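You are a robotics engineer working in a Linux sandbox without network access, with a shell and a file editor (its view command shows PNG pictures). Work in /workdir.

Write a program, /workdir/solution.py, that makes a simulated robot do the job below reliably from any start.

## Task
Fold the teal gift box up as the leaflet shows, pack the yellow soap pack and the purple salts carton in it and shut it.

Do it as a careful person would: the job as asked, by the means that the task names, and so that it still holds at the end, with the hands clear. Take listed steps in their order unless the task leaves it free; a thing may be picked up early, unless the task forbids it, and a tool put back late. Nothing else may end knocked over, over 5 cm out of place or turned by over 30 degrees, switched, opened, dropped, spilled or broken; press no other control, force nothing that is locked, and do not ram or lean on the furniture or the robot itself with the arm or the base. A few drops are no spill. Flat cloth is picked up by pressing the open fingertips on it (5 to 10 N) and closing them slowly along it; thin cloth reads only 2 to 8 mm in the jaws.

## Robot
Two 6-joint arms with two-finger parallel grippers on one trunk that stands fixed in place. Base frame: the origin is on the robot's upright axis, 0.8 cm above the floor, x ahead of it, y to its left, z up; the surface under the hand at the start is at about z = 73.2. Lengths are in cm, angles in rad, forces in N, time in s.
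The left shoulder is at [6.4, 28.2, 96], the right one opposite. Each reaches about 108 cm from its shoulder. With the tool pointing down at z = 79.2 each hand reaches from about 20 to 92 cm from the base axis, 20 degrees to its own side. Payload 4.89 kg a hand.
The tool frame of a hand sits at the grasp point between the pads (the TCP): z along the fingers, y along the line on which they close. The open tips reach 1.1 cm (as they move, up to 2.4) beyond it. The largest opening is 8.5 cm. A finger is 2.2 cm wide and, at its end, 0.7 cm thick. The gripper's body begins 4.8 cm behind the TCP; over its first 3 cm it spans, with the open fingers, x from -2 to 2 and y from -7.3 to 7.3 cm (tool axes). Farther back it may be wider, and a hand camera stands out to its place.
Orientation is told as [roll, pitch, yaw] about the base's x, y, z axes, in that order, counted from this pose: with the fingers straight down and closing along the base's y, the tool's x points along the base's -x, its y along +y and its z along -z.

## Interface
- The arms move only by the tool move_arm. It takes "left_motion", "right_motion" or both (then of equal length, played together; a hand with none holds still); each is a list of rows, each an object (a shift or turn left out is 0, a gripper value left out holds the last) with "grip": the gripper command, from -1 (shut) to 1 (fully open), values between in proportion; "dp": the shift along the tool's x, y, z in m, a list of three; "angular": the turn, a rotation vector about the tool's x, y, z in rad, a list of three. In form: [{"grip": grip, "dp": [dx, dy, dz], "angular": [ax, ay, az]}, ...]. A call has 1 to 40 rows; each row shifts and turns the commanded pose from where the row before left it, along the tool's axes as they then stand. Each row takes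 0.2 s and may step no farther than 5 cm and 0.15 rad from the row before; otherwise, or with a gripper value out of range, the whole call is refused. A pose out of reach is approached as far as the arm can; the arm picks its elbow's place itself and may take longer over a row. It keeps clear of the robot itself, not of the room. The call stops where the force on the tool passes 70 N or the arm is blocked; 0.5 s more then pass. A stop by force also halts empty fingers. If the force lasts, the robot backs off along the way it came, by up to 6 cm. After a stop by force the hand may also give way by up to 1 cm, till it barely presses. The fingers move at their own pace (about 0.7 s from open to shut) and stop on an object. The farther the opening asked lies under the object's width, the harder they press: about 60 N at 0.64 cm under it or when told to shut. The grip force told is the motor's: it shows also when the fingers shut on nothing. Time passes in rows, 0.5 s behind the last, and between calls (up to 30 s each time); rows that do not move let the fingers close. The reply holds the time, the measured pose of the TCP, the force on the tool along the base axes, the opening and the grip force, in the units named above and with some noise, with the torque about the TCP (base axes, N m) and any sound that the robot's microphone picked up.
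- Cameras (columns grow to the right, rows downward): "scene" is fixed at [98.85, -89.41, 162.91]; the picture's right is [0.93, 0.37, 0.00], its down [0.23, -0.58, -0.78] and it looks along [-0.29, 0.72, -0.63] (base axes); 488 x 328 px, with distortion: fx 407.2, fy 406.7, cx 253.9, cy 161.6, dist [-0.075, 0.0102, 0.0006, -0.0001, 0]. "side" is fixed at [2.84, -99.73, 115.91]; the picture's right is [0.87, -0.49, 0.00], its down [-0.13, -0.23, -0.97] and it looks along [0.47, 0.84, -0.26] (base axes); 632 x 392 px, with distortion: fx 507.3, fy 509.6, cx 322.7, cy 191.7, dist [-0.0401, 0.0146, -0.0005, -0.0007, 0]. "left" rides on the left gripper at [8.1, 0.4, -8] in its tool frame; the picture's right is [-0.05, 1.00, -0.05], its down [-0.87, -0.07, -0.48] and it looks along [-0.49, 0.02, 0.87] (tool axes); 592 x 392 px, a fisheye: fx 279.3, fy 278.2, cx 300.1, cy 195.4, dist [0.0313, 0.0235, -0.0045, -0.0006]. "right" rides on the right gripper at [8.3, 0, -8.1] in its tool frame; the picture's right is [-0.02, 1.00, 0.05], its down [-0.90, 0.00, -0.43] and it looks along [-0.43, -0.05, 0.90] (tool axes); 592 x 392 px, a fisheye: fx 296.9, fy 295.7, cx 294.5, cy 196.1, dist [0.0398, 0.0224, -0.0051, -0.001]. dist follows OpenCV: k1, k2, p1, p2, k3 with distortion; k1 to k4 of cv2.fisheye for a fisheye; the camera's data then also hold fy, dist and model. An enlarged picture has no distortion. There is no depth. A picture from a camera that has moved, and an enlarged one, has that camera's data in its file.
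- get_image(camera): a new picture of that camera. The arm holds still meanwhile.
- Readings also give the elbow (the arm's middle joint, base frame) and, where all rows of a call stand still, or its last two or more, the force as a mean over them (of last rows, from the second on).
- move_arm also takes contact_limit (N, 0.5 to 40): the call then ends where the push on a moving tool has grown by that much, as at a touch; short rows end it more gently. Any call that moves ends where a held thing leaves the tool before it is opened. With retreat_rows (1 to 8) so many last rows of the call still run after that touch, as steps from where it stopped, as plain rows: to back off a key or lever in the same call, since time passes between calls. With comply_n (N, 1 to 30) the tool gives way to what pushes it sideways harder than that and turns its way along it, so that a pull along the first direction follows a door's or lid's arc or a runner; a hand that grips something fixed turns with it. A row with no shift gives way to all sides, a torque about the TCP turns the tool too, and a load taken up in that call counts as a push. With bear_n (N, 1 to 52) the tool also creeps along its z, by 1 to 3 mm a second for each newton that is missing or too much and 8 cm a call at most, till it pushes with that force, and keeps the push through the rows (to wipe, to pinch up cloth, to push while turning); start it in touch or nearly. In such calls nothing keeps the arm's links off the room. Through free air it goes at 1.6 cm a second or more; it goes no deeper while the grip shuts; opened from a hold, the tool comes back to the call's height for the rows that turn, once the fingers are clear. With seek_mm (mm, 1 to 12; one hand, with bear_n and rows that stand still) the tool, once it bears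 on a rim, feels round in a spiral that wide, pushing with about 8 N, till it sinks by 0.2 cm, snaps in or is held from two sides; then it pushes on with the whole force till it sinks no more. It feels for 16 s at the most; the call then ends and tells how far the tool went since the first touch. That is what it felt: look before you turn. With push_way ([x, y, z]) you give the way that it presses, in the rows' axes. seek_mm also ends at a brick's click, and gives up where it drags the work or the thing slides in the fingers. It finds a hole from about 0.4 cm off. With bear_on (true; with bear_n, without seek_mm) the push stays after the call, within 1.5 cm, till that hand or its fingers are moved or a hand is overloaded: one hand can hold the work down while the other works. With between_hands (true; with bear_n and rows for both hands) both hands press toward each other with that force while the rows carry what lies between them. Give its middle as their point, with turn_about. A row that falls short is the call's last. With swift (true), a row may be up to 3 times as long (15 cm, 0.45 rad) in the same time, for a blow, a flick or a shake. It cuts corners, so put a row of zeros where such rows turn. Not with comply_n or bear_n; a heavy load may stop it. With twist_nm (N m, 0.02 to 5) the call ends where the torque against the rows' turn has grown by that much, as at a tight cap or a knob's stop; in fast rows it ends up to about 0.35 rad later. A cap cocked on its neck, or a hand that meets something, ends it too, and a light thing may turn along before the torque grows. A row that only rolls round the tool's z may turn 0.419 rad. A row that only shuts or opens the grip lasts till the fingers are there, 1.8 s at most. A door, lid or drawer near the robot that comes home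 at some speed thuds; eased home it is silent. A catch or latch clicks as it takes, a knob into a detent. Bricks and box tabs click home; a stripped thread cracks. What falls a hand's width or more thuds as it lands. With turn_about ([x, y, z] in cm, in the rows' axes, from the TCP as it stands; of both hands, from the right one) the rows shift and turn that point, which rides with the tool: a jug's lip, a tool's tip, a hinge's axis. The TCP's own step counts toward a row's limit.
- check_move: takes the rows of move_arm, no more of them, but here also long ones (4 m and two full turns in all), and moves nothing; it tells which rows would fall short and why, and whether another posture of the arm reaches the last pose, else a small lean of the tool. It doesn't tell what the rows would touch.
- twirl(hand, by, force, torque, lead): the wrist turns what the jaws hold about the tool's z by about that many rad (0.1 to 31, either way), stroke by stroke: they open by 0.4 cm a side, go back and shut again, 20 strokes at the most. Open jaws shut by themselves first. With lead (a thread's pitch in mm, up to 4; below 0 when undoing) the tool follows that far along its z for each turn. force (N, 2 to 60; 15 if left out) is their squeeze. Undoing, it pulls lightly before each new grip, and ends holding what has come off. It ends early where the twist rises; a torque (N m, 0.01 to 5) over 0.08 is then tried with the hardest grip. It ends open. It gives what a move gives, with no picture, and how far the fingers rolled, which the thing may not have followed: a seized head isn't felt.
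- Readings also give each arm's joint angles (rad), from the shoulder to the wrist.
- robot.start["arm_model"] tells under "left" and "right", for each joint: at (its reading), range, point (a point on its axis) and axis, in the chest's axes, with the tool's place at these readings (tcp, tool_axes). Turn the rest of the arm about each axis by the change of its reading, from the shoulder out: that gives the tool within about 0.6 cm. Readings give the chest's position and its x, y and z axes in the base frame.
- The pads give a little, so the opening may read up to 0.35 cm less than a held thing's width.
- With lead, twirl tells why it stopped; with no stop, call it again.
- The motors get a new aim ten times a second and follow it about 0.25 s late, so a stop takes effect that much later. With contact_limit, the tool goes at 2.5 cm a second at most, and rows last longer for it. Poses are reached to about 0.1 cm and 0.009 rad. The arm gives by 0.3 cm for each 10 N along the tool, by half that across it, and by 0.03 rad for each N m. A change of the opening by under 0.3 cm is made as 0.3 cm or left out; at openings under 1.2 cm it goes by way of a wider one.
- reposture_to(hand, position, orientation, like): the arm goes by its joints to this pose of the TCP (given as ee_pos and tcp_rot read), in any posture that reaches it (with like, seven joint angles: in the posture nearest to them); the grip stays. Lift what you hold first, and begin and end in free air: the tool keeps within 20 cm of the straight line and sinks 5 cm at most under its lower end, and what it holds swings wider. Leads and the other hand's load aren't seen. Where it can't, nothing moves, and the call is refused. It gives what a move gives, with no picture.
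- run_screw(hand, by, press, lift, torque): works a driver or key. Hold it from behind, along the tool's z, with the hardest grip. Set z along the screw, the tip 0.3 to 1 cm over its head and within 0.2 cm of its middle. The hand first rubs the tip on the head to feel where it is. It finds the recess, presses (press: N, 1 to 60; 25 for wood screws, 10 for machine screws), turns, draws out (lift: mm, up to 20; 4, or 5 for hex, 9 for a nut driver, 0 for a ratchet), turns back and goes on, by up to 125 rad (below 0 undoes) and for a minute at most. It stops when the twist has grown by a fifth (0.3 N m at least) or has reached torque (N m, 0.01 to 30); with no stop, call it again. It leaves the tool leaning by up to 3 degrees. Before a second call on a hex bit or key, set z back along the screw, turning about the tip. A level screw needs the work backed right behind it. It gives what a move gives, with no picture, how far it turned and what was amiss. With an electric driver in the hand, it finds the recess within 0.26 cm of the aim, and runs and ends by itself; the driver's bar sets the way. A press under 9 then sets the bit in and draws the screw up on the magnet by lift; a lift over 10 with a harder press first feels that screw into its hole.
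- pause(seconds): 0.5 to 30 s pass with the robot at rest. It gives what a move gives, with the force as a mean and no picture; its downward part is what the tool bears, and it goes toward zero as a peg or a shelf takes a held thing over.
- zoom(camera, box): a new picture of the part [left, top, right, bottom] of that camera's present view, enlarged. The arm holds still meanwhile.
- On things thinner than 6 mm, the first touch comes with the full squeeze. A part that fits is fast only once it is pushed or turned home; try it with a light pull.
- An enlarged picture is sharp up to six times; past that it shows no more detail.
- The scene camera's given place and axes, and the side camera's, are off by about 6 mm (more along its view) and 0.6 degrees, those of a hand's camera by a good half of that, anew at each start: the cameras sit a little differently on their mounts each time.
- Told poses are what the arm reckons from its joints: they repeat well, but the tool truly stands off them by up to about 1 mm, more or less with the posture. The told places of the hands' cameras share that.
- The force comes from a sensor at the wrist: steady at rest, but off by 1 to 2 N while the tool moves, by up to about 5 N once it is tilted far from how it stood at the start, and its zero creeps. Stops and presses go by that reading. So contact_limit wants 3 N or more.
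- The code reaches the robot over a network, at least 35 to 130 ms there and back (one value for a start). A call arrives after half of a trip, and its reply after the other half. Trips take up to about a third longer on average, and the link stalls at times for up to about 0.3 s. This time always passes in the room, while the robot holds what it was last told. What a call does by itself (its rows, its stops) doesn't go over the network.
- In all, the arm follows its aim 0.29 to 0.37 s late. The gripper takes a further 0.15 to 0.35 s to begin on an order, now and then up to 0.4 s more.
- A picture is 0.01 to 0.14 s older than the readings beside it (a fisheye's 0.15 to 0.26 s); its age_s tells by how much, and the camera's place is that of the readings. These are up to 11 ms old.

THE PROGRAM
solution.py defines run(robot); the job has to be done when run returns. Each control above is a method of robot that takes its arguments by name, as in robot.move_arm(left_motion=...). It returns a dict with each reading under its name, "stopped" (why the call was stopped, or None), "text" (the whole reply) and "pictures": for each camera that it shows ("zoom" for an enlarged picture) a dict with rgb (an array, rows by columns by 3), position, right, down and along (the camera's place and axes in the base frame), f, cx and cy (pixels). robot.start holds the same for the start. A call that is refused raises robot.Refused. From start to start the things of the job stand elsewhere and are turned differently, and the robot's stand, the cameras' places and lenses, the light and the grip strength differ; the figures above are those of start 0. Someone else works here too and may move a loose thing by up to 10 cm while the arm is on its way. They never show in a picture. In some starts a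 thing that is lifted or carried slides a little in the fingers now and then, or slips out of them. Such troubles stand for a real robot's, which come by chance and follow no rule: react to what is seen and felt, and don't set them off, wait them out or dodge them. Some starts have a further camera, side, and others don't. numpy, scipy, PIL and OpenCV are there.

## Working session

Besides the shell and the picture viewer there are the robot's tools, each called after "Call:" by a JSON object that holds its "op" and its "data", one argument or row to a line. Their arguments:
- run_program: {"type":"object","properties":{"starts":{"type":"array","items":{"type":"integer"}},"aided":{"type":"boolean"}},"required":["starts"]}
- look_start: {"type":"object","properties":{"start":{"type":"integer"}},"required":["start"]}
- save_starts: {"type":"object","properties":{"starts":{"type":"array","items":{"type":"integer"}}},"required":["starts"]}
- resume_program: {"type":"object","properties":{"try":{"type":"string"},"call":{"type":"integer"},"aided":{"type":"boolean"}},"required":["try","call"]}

Start 0 reads:
time_s: 0.0
left_ee_pos: [51.19, 29.91, 100.17]
left_tcp_rot: [0.0, -0.002, -0.002]
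left_force: [0.0, 0.0, 0.0]
left_torque: [0.0, 0.0, 0.0]
left_grip_width: 8.53
left_grip_force: 0.1
left_joint angles: [-0.03, -0.042, 0.0, 1.981, 1.939, 1.571, -0.03]
left_elbow: [4.19, 41.19, 138.48]
right_ee_pos: [54.76, -12.01, 97.92]
right_tcp_rot: [0.0, 0.0, 0.0]
right_force: [0.0, 0.0, 0.0]
right_torque: [0.0, 0.0, 0.0]
right_grip_width: 8.53
right_grip_force: 0.1
right_joint angles: [0.314, 0.227, 0.0, 1.745, 1.972, 1.571, 0.314]
right_elbow: [14.94, -38.39, 137.4]
chest position: [0.01, 0.0, 95.99]
chest axes: [[1.0, 0.0, 0.0], [0.0, 1.0, 0.0], [0.0, 0.0, 1.0]]
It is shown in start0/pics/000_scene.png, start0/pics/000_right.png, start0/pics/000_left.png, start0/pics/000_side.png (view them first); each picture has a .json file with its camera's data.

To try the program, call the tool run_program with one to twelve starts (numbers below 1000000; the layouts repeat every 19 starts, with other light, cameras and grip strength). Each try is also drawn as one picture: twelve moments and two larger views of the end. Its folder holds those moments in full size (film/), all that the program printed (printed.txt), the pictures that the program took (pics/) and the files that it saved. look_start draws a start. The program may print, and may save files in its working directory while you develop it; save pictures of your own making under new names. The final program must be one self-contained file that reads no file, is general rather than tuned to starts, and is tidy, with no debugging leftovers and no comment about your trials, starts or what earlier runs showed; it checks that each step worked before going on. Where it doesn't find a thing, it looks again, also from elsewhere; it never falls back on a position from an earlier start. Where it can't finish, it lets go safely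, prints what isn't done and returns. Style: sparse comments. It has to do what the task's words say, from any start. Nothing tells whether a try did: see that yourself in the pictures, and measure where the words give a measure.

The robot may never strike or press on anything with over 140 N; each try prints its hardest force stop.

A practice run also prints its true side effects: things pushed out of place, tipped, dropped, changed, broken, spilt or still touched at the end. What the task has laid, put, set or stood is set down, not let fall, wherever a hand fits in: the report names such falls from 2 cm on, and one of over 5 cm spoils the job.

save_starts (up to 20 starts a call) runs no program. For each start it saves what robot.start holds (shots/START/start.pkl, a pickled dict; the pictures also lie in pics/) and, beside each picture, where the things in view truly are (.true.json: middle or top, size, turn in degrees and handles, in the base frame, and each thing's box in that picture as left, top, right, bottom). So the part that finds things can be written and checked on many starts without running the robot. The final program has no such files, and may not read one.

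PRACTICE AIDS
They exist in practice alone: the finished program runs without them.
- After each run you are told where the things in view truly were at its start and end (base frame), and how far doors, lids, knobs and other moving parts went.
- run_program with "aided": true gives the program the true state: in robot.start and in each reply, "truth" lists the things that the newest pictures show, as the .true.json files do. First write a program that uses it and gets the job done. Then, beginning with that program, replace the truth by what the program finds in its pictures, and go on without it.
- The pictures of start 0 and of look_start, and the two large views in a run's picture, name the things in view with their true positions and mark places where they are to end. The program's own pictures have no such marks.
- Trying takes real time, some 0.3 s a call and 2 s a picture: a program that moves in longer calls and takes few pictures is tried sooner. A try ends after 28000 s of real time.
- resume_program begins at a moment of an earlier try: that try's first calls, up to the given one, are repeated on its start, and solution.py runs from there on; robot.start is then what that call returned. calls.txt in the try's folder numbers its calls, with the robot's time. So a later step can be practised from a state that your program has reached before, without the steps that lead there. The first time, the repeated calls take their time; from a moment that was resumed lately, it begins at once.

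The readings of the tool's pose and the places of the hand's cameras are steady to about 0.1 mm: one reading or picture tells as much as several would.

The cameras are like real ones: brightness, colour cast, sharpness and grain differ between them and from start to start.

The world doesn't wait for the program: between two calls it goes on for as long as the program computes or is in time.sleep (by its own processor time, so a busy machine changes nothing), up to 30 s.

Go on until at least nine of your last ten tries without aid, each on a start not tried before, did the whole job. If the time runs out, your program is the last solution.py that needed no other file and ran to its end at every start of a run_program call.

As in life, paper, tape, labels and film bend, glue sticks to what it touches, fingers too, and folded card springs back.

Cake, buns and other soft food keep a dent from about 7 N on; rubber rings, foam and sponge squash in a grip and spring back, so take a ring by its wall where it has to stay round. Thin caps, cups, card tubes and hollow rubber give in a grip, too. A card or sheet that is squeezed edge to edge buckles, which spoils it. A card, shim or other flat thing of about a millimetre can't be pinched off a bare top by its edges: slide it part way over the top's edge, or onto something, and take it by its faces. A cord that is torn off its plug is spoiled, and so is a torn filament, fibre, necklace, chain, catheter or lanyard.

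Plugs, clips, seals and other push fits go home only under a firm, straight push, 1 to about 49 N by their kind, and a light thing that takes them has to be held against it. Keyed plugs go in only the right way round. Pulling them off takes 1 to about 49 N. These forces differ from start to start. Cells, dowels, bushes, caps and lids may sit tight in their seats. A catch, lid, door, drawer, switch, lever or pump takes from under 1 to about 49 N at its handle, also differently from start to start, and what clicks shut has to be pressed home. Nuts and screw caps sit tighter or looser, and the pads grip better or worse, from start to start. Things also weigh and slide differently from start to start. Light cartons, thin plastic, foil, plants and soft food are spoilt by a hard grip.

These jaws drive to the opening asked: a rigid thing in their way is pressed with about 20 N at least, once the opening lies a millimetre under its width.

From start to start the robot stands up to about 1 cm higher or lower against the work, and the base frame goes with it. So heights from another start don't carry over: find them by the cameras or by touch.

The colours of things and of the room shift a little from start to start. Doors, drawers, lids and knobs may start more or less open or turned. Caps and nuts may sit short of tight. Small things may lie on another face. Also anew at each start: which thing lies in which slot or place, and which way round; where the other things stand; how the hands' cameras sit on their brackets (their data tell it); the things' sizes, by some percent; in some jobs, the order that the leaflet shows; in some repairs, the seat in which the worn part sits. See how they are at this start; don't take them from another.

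```bash
cd /workdir; ls -laR . | head -50; cat start0/pics/*.json; nproc; free -g
```

```text
.:
total 16
drwxr-xr-x  4 agent agent 4096 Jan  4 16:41 .
drwxr-xr-x 22 root  root  4096 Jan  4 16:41 ..
drwxr-xr-x  2 agent agent 4096 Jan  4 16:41 pics
drwxr-xr-x  3 agent agent 4096 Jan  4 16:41 start0

./pics:
total 8
drwxr-xr-x 2 agent agent 4096 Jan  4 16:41 .
drwxr-xr-x 4 agent agent 4096 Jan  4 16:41 ..

./start0:
total 12
drwxr-xr-x 3 agent agent 4096 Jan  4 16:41 .
drwxr-xr-x 4 agent agent 4096 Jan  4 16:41 ..
drwxr-xr-x 2 agent agent 4096 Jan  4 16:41 pics

./start0/pics:
total 1240
drwxr-xr-x 2 agent agent   4096 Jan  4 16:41 .
drwxr-xr-x 3 agent agent   4096 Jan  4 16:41 ..
-rw-r--r-- 1 agent agent    272 Jan  1  1970 000_left.json
-rw-r--r-- 1 agent agent 346263 Jan  1  1970 000_left.png
-rw-r--r-- 1 agent agent    274 Jan  1  1970 000_right.json
-rw-r--r-- 1 agent agent 275787 Jan  1  1970 000_right.png
-rw-r--r-- 1 agent agent    272 Jan  1  1970 000_scene.json
-rw-r--r-- 1 agent agent 257032 Jan  1  1970 000_scene.png
-rw-r--r-- 1 agent agent    274 Jan  1  1970 000_side.json
-rw-r--r-- 1 agent agent 359942 Jan  1  1970 000_side.png
{"position": [43.12, 30.26, 108.13], "right": [0.0516, 0.9971, 0.0551], "down": [0.8722, -0.0718, 0.4839], "along": [0.4864, 0.023, -0.8734], "f": 279.3, "cx": 300.1, "cy": 195.4, "fy": 278.2, "dist": [0.0313, 0.0235, -0.0045, -0.0006], "model": "fisheye", "age_s": 0.162}{"position": [46.47, -12.01, 106.18], "right": [0.0207, 0.9986, -0.0493], "down": [0.9052, 0.0022, 0.4249], "along": [0.4244, -0.0534, -0.9039], "f": 296.9, "cx": 294.5, "cy": 196.1, "fy": 295.7, "dist": [0.0398, 0.0224, -0.0051, -0.001], "model": "fisheye", "age_s": 0.228}{"position": [98.85, -89.41, 162.91], "right": [0.9283, 0.3717, 0.0], "down": [0.2331, -0.5821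, -0.779], "along": [-0.2896, 0.7232, -0.627], "f": 407.2, "cx": 253.9, "cy": 161.6, "fy": 406.7, "dist": [-0.075, 0.0102, 0.0006, -0.0001, 0], "model": "radial", "age_s": 0.036}{"position": [2.84, -99.73, 115.91], "right": [0.874, -0.4859, 0.0], "down": [-0.1271, -0.2286, -0.9652], "along": [0.469, 0.8436, -0.2615], "f": 507.3, "cx": 322.7, "cy": 191.7, "fy": 509.6, "dist": [-0.0401, 0.0146, -0.0005, -0.0007, 0], "model": "radial", "age_s": 0.039}2
               total        used        free      shared  buff/cache   available
Mem:               3           0           3           0           0           3
Swap:              0           0           0
```

View /workdir/start0/pics/000_scene.png

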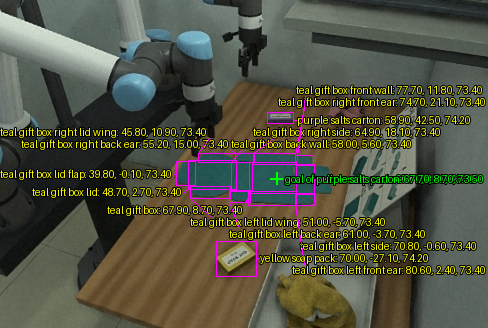

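View /workdir/start0/pics/000_right.png

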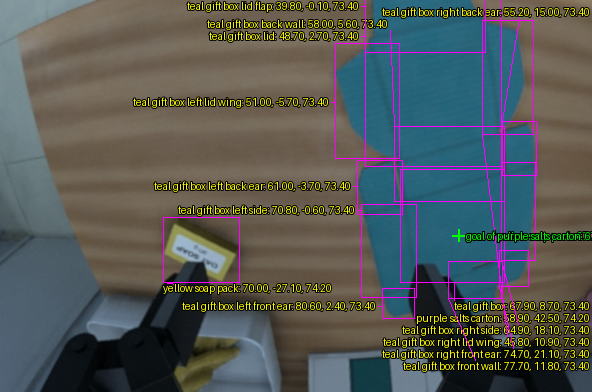

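View /workdir/start0/pics/000_left.png

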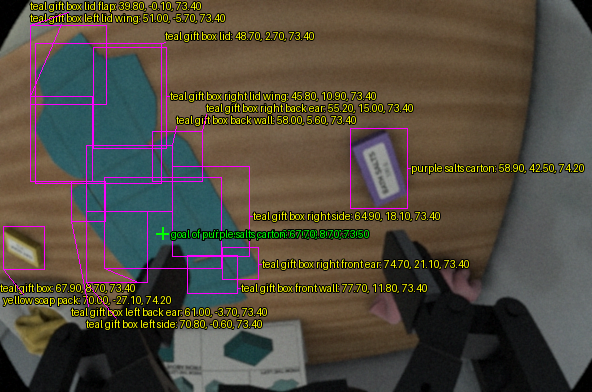

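View /workdir/start0/pics/000_side.png

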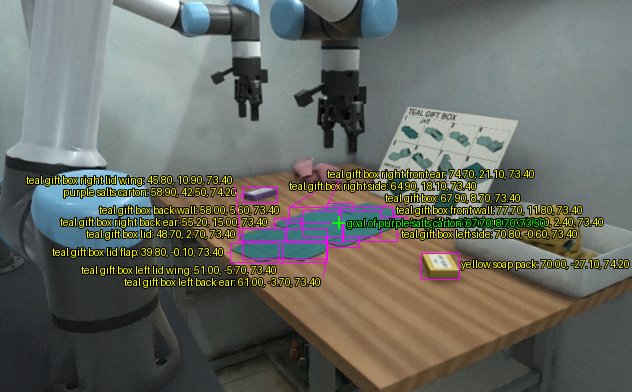

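Call:
{"op": "save_starts", "data": {
  "starts": [0,1,2,3,4,5,6,7,8,9,10,11,12,13,14,15,16,17,18]
}}

```text
shots/0: start.pkl, pics/000_scene.true.json, pics/000_right.true.json, pics/000_left.true.json, pics/000_side.true.json
shots/1: start.pkl, pics/000_scene.true.json, pics/000_right.true.json, pics/000_left.true.json, pics/000_side.true.json
shots/2: start.pkl, pics/000_scene.true.json, pics/000_right.true.json, pics/000_left.true.json, pics/000_side.true.json
shots/3: start.pkl, pics/000_scene.true.json, pics/000_right.true.json, pics/000_left.true.json, pics/000_side.true.json
shots/4: start.pkl, pics/000_scene.true.json, pics/000_right.true.json, pics/000_left.true.json, pics/000_side.true.json
shots/5: start.pkl, pics/000_scene.true.json, pics/000_right.true.json, pics/000_left.true.json, pics/000_side.true.json
shots/6: start.pkl, pics/000_scene.true.json, pics/000_right.true.json, pics/000_left.true.json, pics/000_side.true.json
shots/7: start.pkl, pics/000_scene.true.json, pics/000_right.true.json, pics/000_left.true.json, pics/000_side.true.json
shots/8: start.pkl, pics/000_scene.true.json, pics/000_right.true.json, pics/000_left.true.json, pics/000_side.true.json
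shots/9: start.pkl, pics/000_scene.true.json, pics/000_right.true.json, pics/000_left.true.json, pics/000_side.true.json
shots/10: start.pkl, pics/000_scene.true.json, pics/000_right.true.json, pics/000_left.true.json, pics/000_side.true.json
shots/11: start.pkl, pics/000_scene.true.json, pics/000_right.true.json, pics/000_left.true.json, pics/000_side.true.json
shots/12: start.pkl, pics/000_scene.true.json, pics/000_right.true.json, pics/000_left.true.json, pics/000_side.true.json
shots/13: start.pkl, pics/000_scene.true.json, pics/000_right.true.json, pics/000_left.true.json, pics/000_side.true.json
shots/14: start.pkl, pics/000_scene.true.json, pics/000_right.true.json, pics/000_left.true.json, pics/000_side.true.json
shots/15: start.pkl, pics/000_scene.true.json, pics/000_right.true.json, pics/000_left.true.json, pics/000_side.true.json
shots/16: start.pkl, pics/000_scene.true.json, pics/000_right.true.json, pics/000_left.true.json, pics/000_side.true.json
shots/17: start.pkl, pics/000_scene.true.json, pics/000_right.true.json, pics/000_left.true.json, pics/000_side.true.json
shots/18: start.pkl, pics/000_scene.true.json, pics/000_right.true.json, pics/000_left.true.json, pics/000_side.true.json
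```

```bash
cd /workdir; ls -R shots | head -40; ls pics | head; cat shots/0/pics/*scene.true.json 2>/dev/null || find . -name "*.true.json" | head
```

```text
shots:
0
1
10
11
12
13
14
15
16
17
18
2
3
4
5
6
7
8
9

shots/0:
pics
start.pkl

shots/0/pics:
000_left.json
000_left.png
000_left.true.json
000_right.json
000_right.png
000_right.true.json
000_scene.json
000_scene.png
000_scene.true.json
000_side.json
000_side.png
000_side.true.json

shots/1:
{"time_s": 0.0, "things": [{"name": "teal gift box", "centre": [67.9, 8.7, 73.4], "size": [14.3, 15.3, 0.3], "yaw": 107.0, "tilt": 0, "foot_top_z": [73.2, 73.5], "box": [249, 162, 296, 193]}, {"name": "yellow soap pack", "centre": [70.0, -27.1, 74.2], "size": [9.1, 5.8, 2.0], "yaw": -119.0, "tilt": 0, "foot_top_z": [73.2, 75.3], "box": [216, 241, 256, 276]}, {"name": "teal gift box inside", "top": [67.7, 8.7, 73.5], "size": [11.6, 11.6], "yaw": 107.0}, {"name": "purple salts carton", "centre": [58.9, 42.5, 74.2], "size": [10.0, 5.0, 1.9], "yaw": -157.0, "tilt": 0, "foot_top_z": [73.2, 75.1], "box": [267, 112, 293, 123]}, {"name": "teal gift box left lid wing", "centre": [51.0, -5.7, 73.4], "handles": [[50.3, -7.7, 73.4]], "moves": "turns", "axis": [-0.95, -0.3, 0.0], "pivot": [50.7, -3.7, 73.4], "now": 0.0, "shut_open": [90.0, 0.0], "box": [190, 186, 230, 198]}, {"name": "teal gift box left back ear", "centre": [61.0, -3.7, 73.4], "handles": [[58.5, -3.4, 73.4]], "moves": "turns", "axis": [-0.3, 0.95, 0.0], "pivot": [63.8, -2.9, 73.4], "now": 0.0, "shut_open": [90.0, 0.0], "box": [229, 190, 250, 202]}, {"name": "teal gift box lid", "centre": [48.7, 2.7, 73.4], "moves": "turns", "axis": [-0.3, 0.95, 0.0], "pivot": [55.5, 4.9, 73.4], "now": 0.0, "shut_open": [90.0, 0.0], "box": [188, 160, 236, 189]}, {"name": "teal gift box back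 wall", "centre": [58.0, 5.6, 73.4], "moves": "turns", "axis": [-0.3, 0.95, 0.0], "pivot": [60.6, 6.4, 73.4], "now": -0.0, "shut_open": [90.0, 0.0], "box": [231, 162, 252, 191]}, {"name": "teal gift box right back ear", "centre": [55.2, 15.0, 73.4], "handles": [[53.1, 13.9, 73.4]], "moves": "turns", "axis": [-0.3, 0.95, 0.0], "pivot": [57.9, 16.0, 73.4], "now": 0.0, "shut_open": [90.0, 0.0], "box": [235, 153, 254, 162]}, {"name": "teal gift box lid flap", "centre": [39.8, -0.1, 73.4], "handles": [[38.3, -0.5, 73.4]], "moves": "turns", "axis": [-0.3, 0.95, 0.0], "pivot": [41.9, 0.6, 73.4], "now": 0.0, "shut_open": [90.0, 0.0], "box": [176, 161, 195, 185]}, {"name": "teal gift box left side", "centre": [70.8, -0.6, 73.4], "moves": "turns", "axis": [-0.95, -0.3, 0.0], "pivot": [70.0, 1.9, 73.4], "now": -0.0, "shut_open": [90.0, 0.0], "box": [248, 191, 296, 205]}, {"name": "teal gift box right side", "centre": [64.9, 18.1, 73.4], "moves": "turns", "axis": [0.95, 0.3, 0.0], "pivot": [65.7, 15.6, 73.4], "now": -0.0, "shut_open": [90.0, 0.0], "box": [253, 153, 295, 164]}, {"name": "teal gift box right lid wing", "centre": [45.8, 10.9, 73.4], "handles": [[44.1, 12.2, 73.4]], "moves": "turns", "axis": [0.95, 0.3, 0.0], "pivot": [46.7, 9.1, 73.4], "now": 0.0, "shut_open": [90.0, 0.0], "box": [198, 153, 235, 162]}, {"name": "teal gift box right front ear", "centre": [74.7, 21.1, 73.4], "handles": [[77.0, 21.4, 73.4]], "moves": "turns", "axis": [0.3, -0.95, 0.0], "pivot": [71.9, 20.3, 73.4], "now": -0.0, "shut_open": [90.0, 0.0], "box": [295, 155, 313, 165]}, {"name": "teal gift box left front ear", "centre": [80.6, 2.4, 73.4], "handles": [[82.4, 4.1, 73.4]], "moves": "turns", "axis": [0.3, -0.95, 0.0], "pivot": [77.8, 1.5, 73.4], "now": -0.0, "shut_open": [90.0, 0.0], "box": [295,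 193, 314, 205]}, {"name": "teal gift box front wall", "centre": [77.7, 11.8, 73.4], "moves": "turns", "axis": [0.3, -0.95, 0.0], "pivot": [75.2, 11.0, 73.4], "now": -0.0, "shut_open": [90.0, 0.0], "box": [296, 164, 314, 194]}]}
```

```bash
cd /workdir; cat > t.py <<'E'
import json,pickle,glob
for s in range(19):
    th={}
    for f in glob.glob(f'shots/{s}/pics/*.true.json'):
        for t in json.load(open(f))['things']: th[t['name']]=t
    st=pickle.load(open(f'shots/{s}/start.pkl','rb'))
    print(s,list(st['pictures']),st['left_ee_pos'],st['right_ee_pos'])
    for n,t in th.items():
        if 'moves' not in t: print('   ',n,{k:v for k,v in t.items() if k not in('name','box')})
    print('    ',[ (n[14:],t['centre']) for n,t in th.items() if n.endswith('lid') or n.endswith('flap')], len(th))
st=pickle.load(open(f'shots/0/start.pkl','rb'))
for k,v in st.items():
    if k!='pictures': print(k,v)
for k,v in st['pictures']['left'].items():
    if k!='rgb': print(k,v)
E
python3 t.py
```

```text
0 ['scene', 'right', 'left', 'side'] [51.19, 29.91, 100.17] [54.76, -12.01, 97.92]
    teal gift box {'centre': [67.9, 8.7, 73.4], 'size': [14.3, 15.3, 0.3], 'yaw': 107.0, 'tilt': 0, 'foot_top_z': [73.2, 73.5]}
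    yellow soap pack {'centre': [70.0, -27.1, 74.2], 'size': [9.1, 5.8, 2.0], 'yaw': -119.0, 'tilt': 0, 'foot_top_z': [73.2, 75.3]}
    teal gift box inside {'top': [67.7, 8.7, 73.5], 'size': [11.6, 11.6], 'yaw': 107.0}
    purple salts carton {'centre': [58.9, 42.5, 74.2], 'size': [10.0, 5.0, 1.9], 'yaw': -157.0, 'tilt': 0, 'foot_top_z': [73.2, 75.1]}
     [('lid', [48.7, 2.7, 73.4]), ('lid flap', [39.8, -0.1, 73.4])] 16
1 ['scene', 'right', 'left', 'side'] [69.81, 28.93, 100.93] [71.18, -24.44, 99.02]
    teal gift box {'centre': [71.7, -4.0, 73.6], 'size': [14.3, 15.3, 0.3], 'yaw': 102.0, 'tilt': 0, 'foot_top_z': [73.5, 73.8]}
    yellow soap pack {'centre': [67.4, 37.2, 74.5], 'size': [8.8, 5.6, 2.0], 'yaw': -146.0, 'tilt': 0, 'foot_top_z': [73.5, 75.5]}
    teal gift box inside {'top': [71.6, -4.1, 73.8], 'size': [11.6, 11.6], 'yaw': 102.0}
    purple salts carton {'centre': [74.1, -34.7, 74.4], 'size': [10.0, 5.0, 1.9], 'yaw': 69.0, 'tilt': 0, 'foot_top_z': [73.5, 75.4]}
    towel {'centre': [86.9, 48.6, 76.0], 'corners': [[79.6, 42.2, 75.9], [92.4, 37.3, 74.3], [91.6, 60.0, 73.8], [87.5, 60.5, 75.4]], 'top_z': 80.0, 'own_corners': [[87.9, 39.3, 73.8], [93.1, 48.3, 73.8], [91.6, 60.0, 73.8], [82.0, 40.5, 76.7]], 'lies_open': 0.2}
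    yellow t-shirt {'centre': [95.5, -41.3, 77.2], 'corners': [[85.3, -38.4, 74.0], [103.4, -50.6, 74.2], [105.8, -40.9, 75.0], [90.6, -29.7, 74.2]], 'top_z': 85.4, 'own_corners': [[103.7, -40.0, 74.0], [96.7, -41.6, 74.0], [90.6, -31.2, 74.0], [101.7, -48.4, 74.0]], 'lies_open': 0.2, 'neck': [86.9, -39.3, 74.1]}
     [('lid', [52.0, -8.1, 73.6])] 16
2 ['scene', 'right', 'left', 'side'] [62.29, 20.94, 107.08] [52.97, -27.14, 107.26]
    teal gift box {'centre': [53.4, -2.3, 74.2], 'size': [14.3, 15.3, 0.3], 'yaw': -60.0, 'tilt': 0, 'foot_top_z': [74.0, 74.3]}
    yellow soap pack {'centre': [66.1, 30.7, 74.9], 'size': [8.6, 5.4, 1.8], 'yaw': 106.0, 'tilt': 0, 'foot_top_z': [74.0, 75.8]}
    teal gift box inside {'top': [53.5, -2.2, 74.3], 'size': [11.6, 11.6], 'yaw': -60.0}
    purple salts carton {'centre': [57.3, -25.9, 75.0], 'size': [10.0, 5.0, 1.9], 'yaw': 4.0, 'tilt': 0, 'foot_top_z': [74.0, 75.9]}
     [('lid', [70.8, 7.8, 74.2]), ('lid flap', [78.9, 12.5, 74.2])] 16
3 ['scene', 'right', 'left', 'side'] [61.34, 20.76, 101.04] [65.52, -33.54, 104.61]
    teal gift box {'centre': [71.0, 6.4, 74.8], 'size': [14.3, 15.3, 0.3], 'yaw': 103.0, 'tilt': 0, 'foot_top_z': [74.7, 75.0]}
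    yellow soap pack {'centre': [70.8, 31.8, 75.6], 'size': [8.7, 5.6, 1.9], 'yaw': -39.0, 'tilt': 0, 'foot_top_z': [74.7, 76.5]}
    teal gift box inside {'top': [70.8, 6.3, 75.0], 'size': [11.6, 11.6], 'yaw': 103.0}
    purple salts carton {'centre': [66.6, -38.3, 75.6], 'size': [10.0, 5.0, 1.9], 'yaw': -56.0, 'tilt': 0, 'foot_top_z': [74.7, 76.6]}
     [('lid', [51.3, 1.9, 74.8]), ('lid flap', [42.2, -0.2, 74.8])] 16
4 ['scene', 'right', 'left', 'side'] [69.6, 37.54, 105.77] [65.23, -19.01, 104.45]
    teal gift box {'centre': [64.8, 5.5, 73.5], 'size': [14.3, 15.3, 0.3], 'yaw': 156.0, 'tilt': 0, 'foot_top_z': [73.4, 73.7]}
    yellow soap pack {'centre': [65.4, 36.7, 74.3], 'size': [8.0, 5.1, 1.9], 'yaw': 93.0, 'tilt': 0, 'foot_top_z': [73.4, 75.3]}
    teal gift box inside {'top': [64.8, 5.3, 73.7], 'size': [11.6, 11.6], 'yaw': 156.0}
    purple salts carton {'centre': [62.3, -34.4, 74.3], 'size': [10.0, 5.0, 1.9], 'yaw': -117.0, 'tilt': 0, 'foot_top_z': [73.4, 75.3]}
    towel {'centre': [90.7, 41.6, 75.9], 'corners': [[82.5, 36.4, 75.8], [94.4, 29.6, 74.2], [97.0, 52.2, 73.7], [93.0, 53.3, 75.3]], 'top_z': 79.9, 'own_corners': [[90.3, 32.3, 73.7], [96.8, 40.4, 73.7], [97.0, 52.2, 73.7], [84.6, 34.4, 76.6]], 'lies_open': 0.2}
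     [('lid', [56.7, -12.9, 73.5]), ('lid flap', [53.0, -21.5, 73.5])] 16
5 ['scene', 'right', 'left', 'side'] [41.58, 37.68, 106.13] [63.54, -7.46, 101.14]
    teal gift box {'centre': [57.6, 23.4, 74.8], 'size': [14.3, 15.3, 0.3], 'yaw': 97.0, 'tilt': 0, 'foot_top_z': [74.7, 75.0]}
    yellow soap pack {'centre': [48.2, 40.3, 75.6], 'size': [8.4, 5.3, 1.9], 'yaw': -52.0, 'tilt': 0, 'foot_top_z': [74.7, 76.5]}
    teal gift box inside {'top': [57.4, 23.3, 75.0], 'size': [11.6, 11.6], 'yaw': 97.0}
    purple salts carton {'centre': [55.5, -29.7, 75.6], 'size': [10.0, 5.0, 1.9], 'yaw': 22.0, 'tilt': 0, 'foot_top_z': [74.7, 76.6]}
    gift box leaflet {'centre': [90.2, 6.2, 87.9], 'size': [42.0, 19.3, 26.5], 'yaw': -86.0, 'tilt': 0, 'foot_top_z': [74.7, 101.2]}
     [('lid', [37.6, 20.9, 74.8]), ('lid flap', [28.3, 19.8, 74.8])] 16
6 ['scene', 'right', 'left', 'side'] [61.02, 36.94, 97.92] [65.06, -16.53, 104.1]
    teal gift box {'centre': [77.5, 10.1, 74.6], 'size': [14.3, 15.3, 0.3], 'yaw': 84.0, 'tilt': 0, 'foot_top_z': [74.4, 74.7]}
    yellow soap pack {'centre': [68.5, 44.7, 75.4], 'size': [8.7, 5.5, 2.0], 'yaw': -149.0, 'tilt': 0, 'foot_top_z': [74.4, 76.4]}
    teal gift box inside {'top': [77.3, 10.1, 74.7], 'size': [11.6, 11.6], 'yaw': 84.0}
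    purple salts carton {'centre': [82.3, -27.8, 75.4], 'size': [10.0, 5.0, 1.9], 'yaw': 157.0, 'tilt': 0, 'foot_top_z': [74.4, 76.3]}
    towel {'centre': [93.7, 56.3, 77.0], 'corners': [[86.7, 49.6, 76.9], [99.8, 45.4, 75.3], [97.7, 68.0, 74.7], [93.6, 68.3, 76.3]], 'top_z': 81.0, 'own_corners': [[95.2, 47.1, 74.7], [99.9, 56.4, 74.7], [97.7, 68.0, 74.7], [89.2, 48.0, 77.7]], 'lies_open': 0.2}
     [('lid', [57.5, 12.0, 74.6]), ('lid flap', [48.2, 12.9, 74.6])] 16
7 ['scene', 'right', 'left', 'side'] [57.1, 45.92, 104.01] [69.38, -18.99, 97.21]
    teal gift box {'centre': [65.2, 18.2, 73.2], 'size': [14.3, 15.3, 0.3], 'yaw': 154.0, 'tilt': 0, 'foot_top_z': [73.0, 73.3]}
    yellow soap pack {'centre': [71.8, -24.7, 73.9], 'size': [8.9, 5.7, 1.8], 'yaw': -159.0, 'tilt': 0, 'foot_top_z': [73.0, 74.8]}
    teal gift box inside {'top': [65.1, 18.1, 73.3], 'size': [11.6, 11.6], 'yaw': 154.0}
    purple salts carton {'centre': [57.2, 39.4, 74.0], 'size': [10.0, 5.0, 1.9], 'yaw': 0.0, 'tilt': 0, 'foot_top_z': [73.0, 74.9]}
    yellow t-shirt {'centre': [91.7, -36.4, 76.8], 'corners': [[81.5, -33.4, 73.6], [99.5, -45.7, 73.8], [101.9, -36.0, 74.6], [86.8, -24.9, 73.8]], 'top_z': 85.0, 'own_corners': [[99.8, -35.2, 73.6], [92.8, -36.7, 73.6], [86.8, -26.4, 73.6], [97.8, -43.5, 73.6]], 'lies_open': 0.2, 'neck': [83.1, -34.4, 73.7]}
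    white washing tub {'centre': [92.0, -35.3, 76.8], 'size': [30.4, 24.1, 7.5], 'yaw': 93.0, 'tilt': 0, 'foot_top_z': [73.0, 80.5]}
     [('lid flap', [52.3, -8.2, 73.2]), ('lid', [56.4, 0.1, 73.2])] 16
8 ['scene', 'right', 'left', 'side'] [64.28, 35.09, 98.25] [53.71, -16.09, 108.36]
    teal gift box {'centre': [66.5, 3.7, 74.6], 'size': [14.3, 15.3, 0.3], 'yaw': 141.0, 'tilt': 0, 'foot_top_z': [74.4, 74.7]}
    yellow soap pack {'centre': [59.5, 37.8, 75.4], 'size': [8.7, 5.5, 1.9], 'yaw': 105.0, 'tilt': 0, 'foot_top_z': [74.4, 76.3]}
    teal gift box inside {'top': [66.4, 3.6, 74.7], 'size': [11.6, 11.6], 'yaw': 141.0}
    purple salts carton {'centre': [64.1, -31.8, 75.4], 'size': [10.0, 5.0, 1.9], 'yaw': -12.0, 'tilt': 0, 'foot_top_z': [74.4, 76.3]}
    towel {'centre': [77.4, 48.1, 77.0], 'corners': [[70.1, 41.8, 76.9], [82.9, 36.9, 75.2], [82.1, 59.6, 74.7], [78.0, 60.1, 76.3]], 'top_z': 81.0, 'own_corners': [[78.5, 38.9, 74.7], [83.6, 47.9, 74.7], [82.1, 59.6, 74.7], [72.5, 40.1, 77.7]], 'lies_open': 0.2}
     [('lid', [53.9, -12.0, 74.6]), ('lid flap', [48.1, -19.3, 74.6])] 16
9 ['scene', 'right', 'left', 'side'] [61.89, 30.01, 107.85] [65.24, -17.44, 103.29]
    teal gift box {'centre': [59.9, 6.1, 74.1], 'size': [14.3, 15.3, 0.3], 'yaw': 41.0, 'tilt': 0, 'foot_top_z': [73.9, 74.2]}
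    yellow soap pack {'centre': [59.9, 37.8, 74.9], 'size': [8.0, 5.1, 1.9], 'yaw': -28.0, 'tilt': 0, 'foot_top_z': [73.9, 75.8]}
    teal gift box inside {'top': [59.8, 6.3, 74.2], 'size': [11.6, 11.6], 'yaw': 41.0}
    purple salts carton {'centre': [71.3, -31.0, 74.9], 'size': [10.0, 5.0, 1.9], 'yaw': 79.0, 'tilt': 0, 'foot_top_z': [73.9, 75.8]}
     [('lid', [46.6, 21.3, 74.1]), ('lid flap', [40.5, 28.3, 74.1])] 16
10 ['scene', 'right', 'left', 'side'] [51.27, 40.82, 106.78] [59.5, -10.69, 100.86]
    teal gift box {'centre': [49.2, 17.8, 73.6], 'size': [14.3, 15.3, 0.3], 'yaw': 157.0, 'tilt': 0, 'foot_top_z': [73.5, 73.8]}
    yellow soap pack {'centre': [57.4, -26.8, 74.4], 'size': [8.1, 5.1, 1.9], 'yaw': 168.0, 'tilt': 0, 'foot_top_z': [73.5, 75.4]}
    teal gift box inside {'top': [49.1, 17.6, 73.8], 'size': [11.6, 11.6], 'yaw': 157.0}
    purple salts carton {'centre': [62.8, 39.1, 74.4], 'size': [10.0, 5.0, 1.9], 'yaw': 98.0, 'tilt': 0, 'foot_top_z': [73.5, 75.4]}
    towel {'centre': [74.9, 49.9, 76.1], 'corners': [[67.6, 43.6, 76.0], [80.4, 38.7, 74.3], [79.6, 61.4, 73.8], [75.4, 61.9, 75.4]], 'top_z': 80.1, 'own_corners': [[76.0, 40.7, 73.8], [81.1, 49.7, 73.8], [79.6, 61.4, 73.8], [70.0, 41.8, 76.8]], 'lies_open': 0.2}
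     [('lid', [41.3, -0.8, 73.6]), ('lid flap', [37.7, -9.3, 73.6])] 16
11 ['scene', 'right', 'left', 'side'] [54.19, 28.59, 104.45] [62.66, -17.91, 100.71]
    teal gift box {'centre': [56.3, 9.0, 74.3], 'size': [14.3, 15.3, 0.3], 'yaw': 85.0, 'tilt': 0, 'foot_top_z': [74.2, 74.5]}
    yellow soap pack {'centre': [67.4, 25.3, 75.1], 'size': [7.9, 5.0, 1.8], 'yaw': -4.0, 'tilt': 0, 'foot_top_z': [74.2, 76.0]}
    teal gift box inside {'top': [56.2, 9.0, 74.5], 'size': [11.6, 11.6], 'yaw': 85.0}
    purple salts carton {'centre': [52.6, -42.6, 75.1], 'size': [10.0, 5.0, 1.9], 'yaw': 3.0, 'tilt': 0, 'foot_top_z': [74.2, 76.1]}
    gift box leaflet {'centre': [94.6, -8.4, 87.5], 'size': [42.0, 19.3, 26.5], 'yaw': -93.0, 'tilt': 0, 'foot_top_z': [74.2, 100.7]}
     [] 16
12 ['scene', 'right', 'left', 'side'] [56.04, 46.86, 105.98] [55.98, -2.52, 103.67]
    teal gift box {'centre': [68.3, 17.3, 74.8], 'size': [14.3, 15.3, 0.3], 'yaw': -141.0, 'tilt': 0, 'foot_top_z': [74.7, 75.0]}
    yellow soap pack {'centre': [62.4, 54.8, 75.6], 'size': [8.0, 5.1, 1.9], 'yaw': 28.0, 'tilt': 0, 'foot_top_z': [74.7, 76.6]}
    teal gift box inside {'top': [68.4, 17.2, 75.0], 'size': [11.6, 11.6], 'yaw': -141.0}
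    purple salts carton {'centre': [71.6, -18.4, 75.6], 'size': [10.0, 5.0, 1.9], 'yaw': -18.0, 'tilt': 0, 'foot_top_z': [74.7, 76.6]}
    towel {'centre': [82.2, 63.7, 77.2], 'corners': [[75.3, 56.9, 77.2], [88.4, 52.8, 75.5], [86.2, 75.4, 75.0], [82.1, 75.6, 76.6]], 'top_z': 81.2, 'own_corners': [[83.8, 54.5, 75.0], [88.4, 63.8, 75.0], [86.2, 75.4, 75.0], [77.8, 55.4, 77.9]], 'lies_open': 0.2}
     [('lid', [80.9, 1.7, 74.8]), ('lid flap', [86.8, -5.6, 74.8])] 16
13 ['scene', 'right', 'left', 'side'] [68.63, 27.49, 100.86] [65.35, -33.55, 103.15]
    teal gift box {'centre': [59.1, -0.4, 74.8], 'size': [14.3, 15.3, 0.3], 'yaw': -37.0, 'tilt': 0, 'foot_top_z': [74.7, 75.0]}
    yellow soap pack {'centre': [58.7, -31.7, 75.7], 'size': [8.0, 5.1, 2.0], 'yaw': -3.0, 'tilt': 0, 'foot_top_z': [74.7, 76.7]}
    teal gift box inside {'top': [59.2, -0.2, 75.0], 'size': [11.6, 11.6], 'yaw': -37.0}
    purple salts carton {'centre': [62.9, 37.8, 75.6], 'size': [10.0, 5.0, 1.9], 'yaw': -109.0, 'tilt': 0, 'foot_top_z': [74.7, 76.6]}
    towel {'centre': [80.7, 48.2, 77.3], 'corners': [[73.3, 42.0, 77.2], [86.0, 36.9, 75.5], [85.7, 59.6, 75.0], [81.6, 60.1, 76.6]], 'top_z': 81.3, 'own_corners': [[81.6, 38.9, 75.0], [87.0, 47.8, 75.0], [85.7, 59.6, 75.0], [75.7, 40.3, 78.0]], 'lies_open': 0.2}
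    yellow t-shirt {'centre': [87.5, -41.8, 78.5], 'corners': [[77.3, -38.7, 75.3], [95.1, -51.2, 75.5], [97.7, -41.6, 76.3], [82.8, -30.2, 75.5]], 'top_z': 86.7, 'own_corners': [[95.7, -40.7, 75.2], [88.6, -42.1, 75.2], [82.8, -31.7, 75.2], [93.5, -49.0, 75.2]], 'lies_open': 0.2, 'neck': [78.9, -39.6, 75.4]}
    white washing tub {'centre': [87.8, -40.8, 78.3], 'size': [31.4, 22.4, 7.1], 'yaw': 92.0, 'tilt': 0, 'foot_top_z': [74.7, 81.8]}
     [('lid flap', [77.0, 23.0, 74.8]), ('lid', [71.3, 15.6, 74.8])] 16
14 ['scene', 'right', 'left', 'side'] [66.57, 29.5, 106.76] [52.97, -18.34, 102.96]
    teal gift box {'centre': [69.7, 3.9, 74.6], 'size': [14.3, 15.3, 0.3], 'yaw': 49.0, 'tilt': 0, 'foot_top_z': [74.4, 74.7]}
    yellow soap pack {'centre': [70.4, -29.0, 75.4], 'size': [8.4, 5.3, 2.0], 'yaw': 150.0, 'tilt': 0, 'foot_top_z': [74.4, 76.4]}
    teal gift box inside {'top': [69.6, 4.0, 74.7], 'size': [11.6, 11.6], 'yaw': 49.0}
    purple salts carton {'centre': [71.3, 39.5, 75.4], 'size': [10.0, 5.0, 1.9], 'yaw': -20.0, 'tilt': 0, 'foot_top_z': [74.4, 76.3]}
    towel {'centre': [87.5, 48.1, 77.0], 'corners': [[79.9, 42.2, 76.9], [92.4, 36.7, 75.2], [92.8, 59.4, 74.7], [88.7, 60.0, 76.3]], 'top_z': 81.0, 'own_corners': [[88.1, 38.8, 74.7], [93.7, 47.6, 74.7], [92.8, 59.4, 74.7], [82.2, 40.4, 77.7]], 'lies_open': 0.2}
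     [('lid', [54.4, 17.0, 74.6]), ('lid flap', [47.3, 23.0, 74.6])] 16
15 ['scene', 'right', 'left', 'side'] [52.46, 19.83, 106.8] [56.8, -18.3, 108.25]
    teal gift box {'centre': [73.9, 3.1, 74.7], 'size': [14.3, 15.3, 0.3], 'yaw': 42.0, 'tilt': 0, 'foot_top_z': [74.6, 74.9]}
    yellow soap pack {'centre': [68.8, -31.7, 75.5], 'size': [9.0, 5.7, 1.8], 'yaw': 121.0, 'tilt': 0, 'foot_top_z': [74.6, 76.4]}
    teal gift box inside {'top': [73.8, 3.3, 74.9], 'size': [11.6, 11.6], 'yaw': 42.0}
    purple salts carton {'centre': [72.1, 32.4, 75.5], 'size': [10.0, 5.0, 1.9], 'yaw': 92.0, 'tilt': 0, 'foot_top_z': [74.6, 76.5]}
     [('lid flap', [54.1, 25.0, 74.7]), ('lid', [60.4, 18.1, 74.7])] 16
16 ['scene', 'right', 'left', 'side'] [66.19, 32.73, 107.59] [54.54, -27.35, 101.98]
    teal gift box {'centre': [77.0, 4.2, 74.9], 'size': [14.3, 15.3, 0.3], 'yaw': 45.0, 'tilt': 0, 'foot_top_z': [74.8, 75.1]}
    yellow soap pack {'centre': [65.2, -36.9, 75.8], 'size': [8.2, 5.2, 1.9], 'yaw': -35.0, 'tilt': 0, 'foot_top_z': [74.8, 76.7]}
    teal gift box inside {'top': [76.9, 4.3, 75.1], 'size': [11.6, 11.6], 'yaw': 45.0}
    purple salts carton {'centre': [70.3, 34.0, 75.7], 'size': [10.0, 5.0, 1.9], 'yaw': 163.0, 'tilt': 0, 'foot_top_z': [74.8, 76.7]}
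    towel {'centre': [96.3, 43.1, 77.4], 'corners': [[88.1, 38.1, 77.3], [100.0, 31.2, 75.6], [102.8, 53.7, 75.1], [98.9, 54.8, 76.7]], 'top_z': 81.4, 'own_corners': [[95.9, 33.9, 75.1], [102.4, 41.9, 75.1], [102.8, 53.7, 75.1], [90.2, 36.0, 78.1]], 'lies_open': 0.2}
     [('lid flap', [56.3, 25.1, 74.9]), ('lid', [62.8, 18.5, 74.9])] 15
17 ['scene', 'right', 'left', 'side'] [57.44, 23.76, 98.69] [53.42, -16.98, 101.49]
    teal gift box {'centre': [65.7, 1.5, 74.5], 'size': [14.3, 15.3, 0.3], 'yaw': 0.0, 'tilt': 0, 'foot_top_z': [74.4, 74.7]}
    yellow soap pack {'centre': [55.1, 37.6, 75.3], 'size': [8.6, 5.4, 1.9], 'yaw': -71.0, 'tilt': 0, 'foot_top_z': [74.4, 76.3]}
    teal gift box inside {'top': [65.7, 1.7, 74.7], 'size': [11.6, 11.6], 'yaw': 0.0}
    purple salts carton {'centre': [57.9, -28.4, 75.3], 'size': [10.0, 5.0, 1.9], 'yaw': -80.0, 'tilt': 0, 'foot_top_z': [74.4, 76.3]}
     [('lid', [65.6, 21.6, 74.5]), ('lid flap', [65.6, 30.9, 74.5])] 16
18 ['scene', 'right', 'left', 'side'] [62.01, 36.05, 104.12] [55.31, -9.3, 99.34]
    teal gift box {'centre': [49.8, 6.8, 74.4], 'size': [14.3, 15.3, 0.3], 'yaw': 162.0, 'tilt': 0, 'foot_top_z': [74.3, 74.6]}
    yellow soap pack {'centre': [48.9, -29.3, 75.2], 'size': [7.9, 5.0, 1.8], 'yaw': -82.0, 'tilt': 0, 'foot_top_z': [74.3, 76.1]}
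    teal gift box inside {'top': [49.7, 6.6, 74.6], 'size': [11.6, 11.6], 'yaw': 162.0}
    purple salts carton {'centre': [51.2, 44.6, 75.2], 'size': [10.0, 5.0, 1.9], 'yaw': -91.0, 'tilt': 0, 'foot_top_z': [74.3, 76.2]}
    towel {'centre': [71.1, 52.9, 76.9], 'corners': [[63.8, 46.5, 76.8], [76.7, 41.7, 75.1], [75.6, 64.4, 74.6], [71.5, 64.8, 76.2]], 'top_z': 80.9, 'own_corners': [[72.2, 43.6, 74.6], [77.3, 52.7, 74.6], [75.6, 64.4, 74.6], [66.3, 44.8, 77.6]], 'lies_open': 0.2}
     [('lid', [43.7, -12.4, 74.4]), ('lid flap', [40.9, -21.3, 74.4])] 16
stopped None
text time_s: 0.0
left_ee_pos: [51.19, 29.91, 100.17]
left_tcp_rot: [0.0, -0.002, -0.002]
left_force: [0.0, 0.0, 0.0]
left_torque: [0.0, 0.0, 0.0]
left_grip_width: 8.53
left_grip_force: 0.1
left_joint angles: [-0.03, -0.042, 0.0, 1.981, 1.939, 1.571, -0.03]
left_elbow: [4.19, 41.19, 138.48]
right_ee_pos: [54.76, -12.01, 97.92]
right_tcp_rot: [0.0, 0.0, 0.0]
right_force: [0.0, 0.0, 0.0]
right_torque: [0.0, 0.0, 0.0]
right_grip_width: 8.53
right_grip_force: 0.1
right_joint angles: [0.314, 0.227, 0.0, 1.745, 1.972, 1.571, 0.314]
right_elbow: [14.94, -38.39, 137.4]
chest position: [0.01, 0.0, 95.99]
chest axes: [[1.0, 0.0, 0.0], [0.0, 1.0, 0.0], [0.0, 0.0, 1.0]]
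time_s 0.0
left_ee_pos [51.19, 29.91, 100.17]
left_tcp_rot [0.0, -0.002, -0.002]
left_force [0.0, 0.0, 0.0]
left_torque [0.0, 0.0, 0.0]
left_grip_width 8.53
left_grip_force 0.1
left_joint angles [-0.03, -0.042, 0.0, 1.981, 1.939, 1.571, -0.03]
left_elbow [4.19, 41.19, 138.48]
right_ee_pos [54.76, -12.01, 97.92]
right_tcp_rot [0.0, 0.0, 0.0]
right_force [0.0, 0.0, 0.0]
right_torque [0.0, 0.0, 0.0]
right_grip_width 8.53
right_grip_force 0.1
right_joint angles [0.314, 0.227, 0.0, 1.745, 1.972, 1.571, 0.314]
right_elbow [14.94, -38.39, 137.4]
chest position [0.01, 0.0, 95.99]
chest axes [[1.0, 0.0, 0.0], [0.0, 1.0, 0.0], [0.0, 0.0, 1.0]]
arm_model {'left': {'at': [-0.02915, -0.04189, 0.0, 1.98043, 1.93958, 1.5701, -0.03019], 'range': [[-2.96706, 2.96706], [-1.65806, 1.95477], [0.0, 0.0], [0.03491, 2.86234], [-1.15192, 4.76475], [-2.96706, 2.96706], [-3.05433, 3.05433]], 'point': [[6.0, 42.0, 0.0], [6.4, 28.21, 0.0], [6.4, 28.21, 0.0], [4.24, 41.25, 42.46], [40.81, 42.32, 28.37], [41.18, 29.62, 28.37], [51.18, 29.91, 18.38]], 'axis': [[0.0, 0.0, -1.0], [-0.0292, 0.9996, 0.0], [0.0, 0.0, 0.0], [-0.0292, 0.9996, 0.0], [0.0292, -0.9996, 0.0], [0.9996, 0.0292, 0.0011], [-0.0011, 0.0006, 1.0]], 'slides': [False, False, False, False, False, False, False], 'tcp': [51.2, 29.9, 4.18], 'tool_axes': [[-1.0, 0.0009, -0.0011], [0.0009, 1.0, -0.0006], [0.0011, -0.0006, -1.0]]}, 'right': {'at': [0.31486, 0.22654, 0.0, 1.7455, 1.97222, 1.5701, 0.31486], 'range': [[-2.96706, 2.96706], [-1.65806, 1.95477], [0.0, 0.0], [0.03491, 2.86234], [-1.15192, 4.76475], [-2.96706, 2.96706], [-3.05433, 3.05433]], 'point': [[6.0, -42.0, 0.0], [1.73, -28.88, 0.0], [1.73, -28.88, 0.0], [14.86, -38.38, 41.41], [49.17, -27.2, 26.1], [45.24, -15.13, 26.1], [54.75, -12.02, 16.1]], 'axis': [[0.0, 0.0, 1.0], [-0.3097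, 0.9508, 0.0], [0.0, 0.0, 0.0], [-0.3097, 0.9508, 0.0], [0.3097, -0.9508, 0.0], [-0.9508, -0.3097, -0.0001], [-0.0001, 0.0007, -1.0]], 'slides': [False, False, False, False, False, False, False], 'tcp': [54.75, -12.01, 1.9], 'tool_axes': [[-1.0, -0.0001, 0.0001], [-0.0001, 1.0, 0.0007], [-0.0001, 0.0007, -1.0]]}}
position [ 43.12  30.26 108.13]
right [0.0516 0.9971 0.0551]
down [ 0.8722 -0.0718  0.4839]
along [ 0.4864  0.023  -0.8734]
f 279.3
cx 300.1
cy 195.4
fy 278.2
dist [ 0.0313  0.0235 -0.0045 -0.0006]
model fisheye
age_s 0.162
```

```bash
cd /workdir; cat > m.py <<'E'
from PIL import Image
import pickle
for cam in ['scene','left','right','side']:
    ims=[pickle.load(open(f'shots/{s}/start.pkl','rb'))['pictures'][cam]['rgb'] for s in range(19)]
    W,H=480,320
    M=Image.new('RGB',(W*4,H*5))
    for i,a in enumerate(ims): M.paste(Image.fromarray(a).resize((W,H)),((i%4)*W,(i//4)*H))
    M.save(f'pics/m_{cam}.png')
    print([a.shape for a in ims])
E
python3 m.py
```

```text
[(328, 488, 3), (328, 488, 3), (328, 488, 3), (328, 488, 3), (328, 488, 3), (328, 488, 3), (328, 488, 3), (328, 488, 3), (328, 488, 3), (328, 488, 3), (328, 488, 3), (328, 488, 3), (328, 488, 3), (328, 488, 3), (328, 488, 3), (328, 488, 3), (328, 488, 3), (328, 488, 3), (328, 488, 3)]
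[(392, 592, 3), (392, 592, 3), (392, 592, 3), (392, 592, 3), (392, 592, 3), (392, 592, 3), (392, 592, 3), (392, 592, 3), (392, 592, 3), (392, 592, 3), (392, 592, 3), (392, 592, 3), (392, 592, 3), (392, 592, 3), (392, 592, 3), (392, 592, 3), (392, 592, 3), (392, 592, 3), (392, 592, 3)]
[(392, 592, 3), (392, 592, 3), (392, 592, 3), (392, 592, 3), (392, 592, 3), (392, 592, 3), (392, 592, 3), (392, 592, 3), (392, 592, 3), (392, 592, 3), (392, 592, 3), (392, 592, 3), (392, 592, 3), (392, 592, 3), (392, 592, 3), (392, 592, 3), (392, 592, 3), (392, 592, 3), (392, 592, 3)]
[(392, 632, 3), (392, 632, 3), (392, 632, 3), (392, 632, 3), (392, 632, 3), (392, 632, 3), (392, 632, 3), (392, 632, 3), (392, 632, 3), (392, 632, 3), (392, 632, 3), (392, 632, 3), (392, 632, 3), (392, 632, 3), (392, 632, 3), (392, 632, 3), (392, 632, 3), (392, 632, 3), (392, 632, 3)]
```

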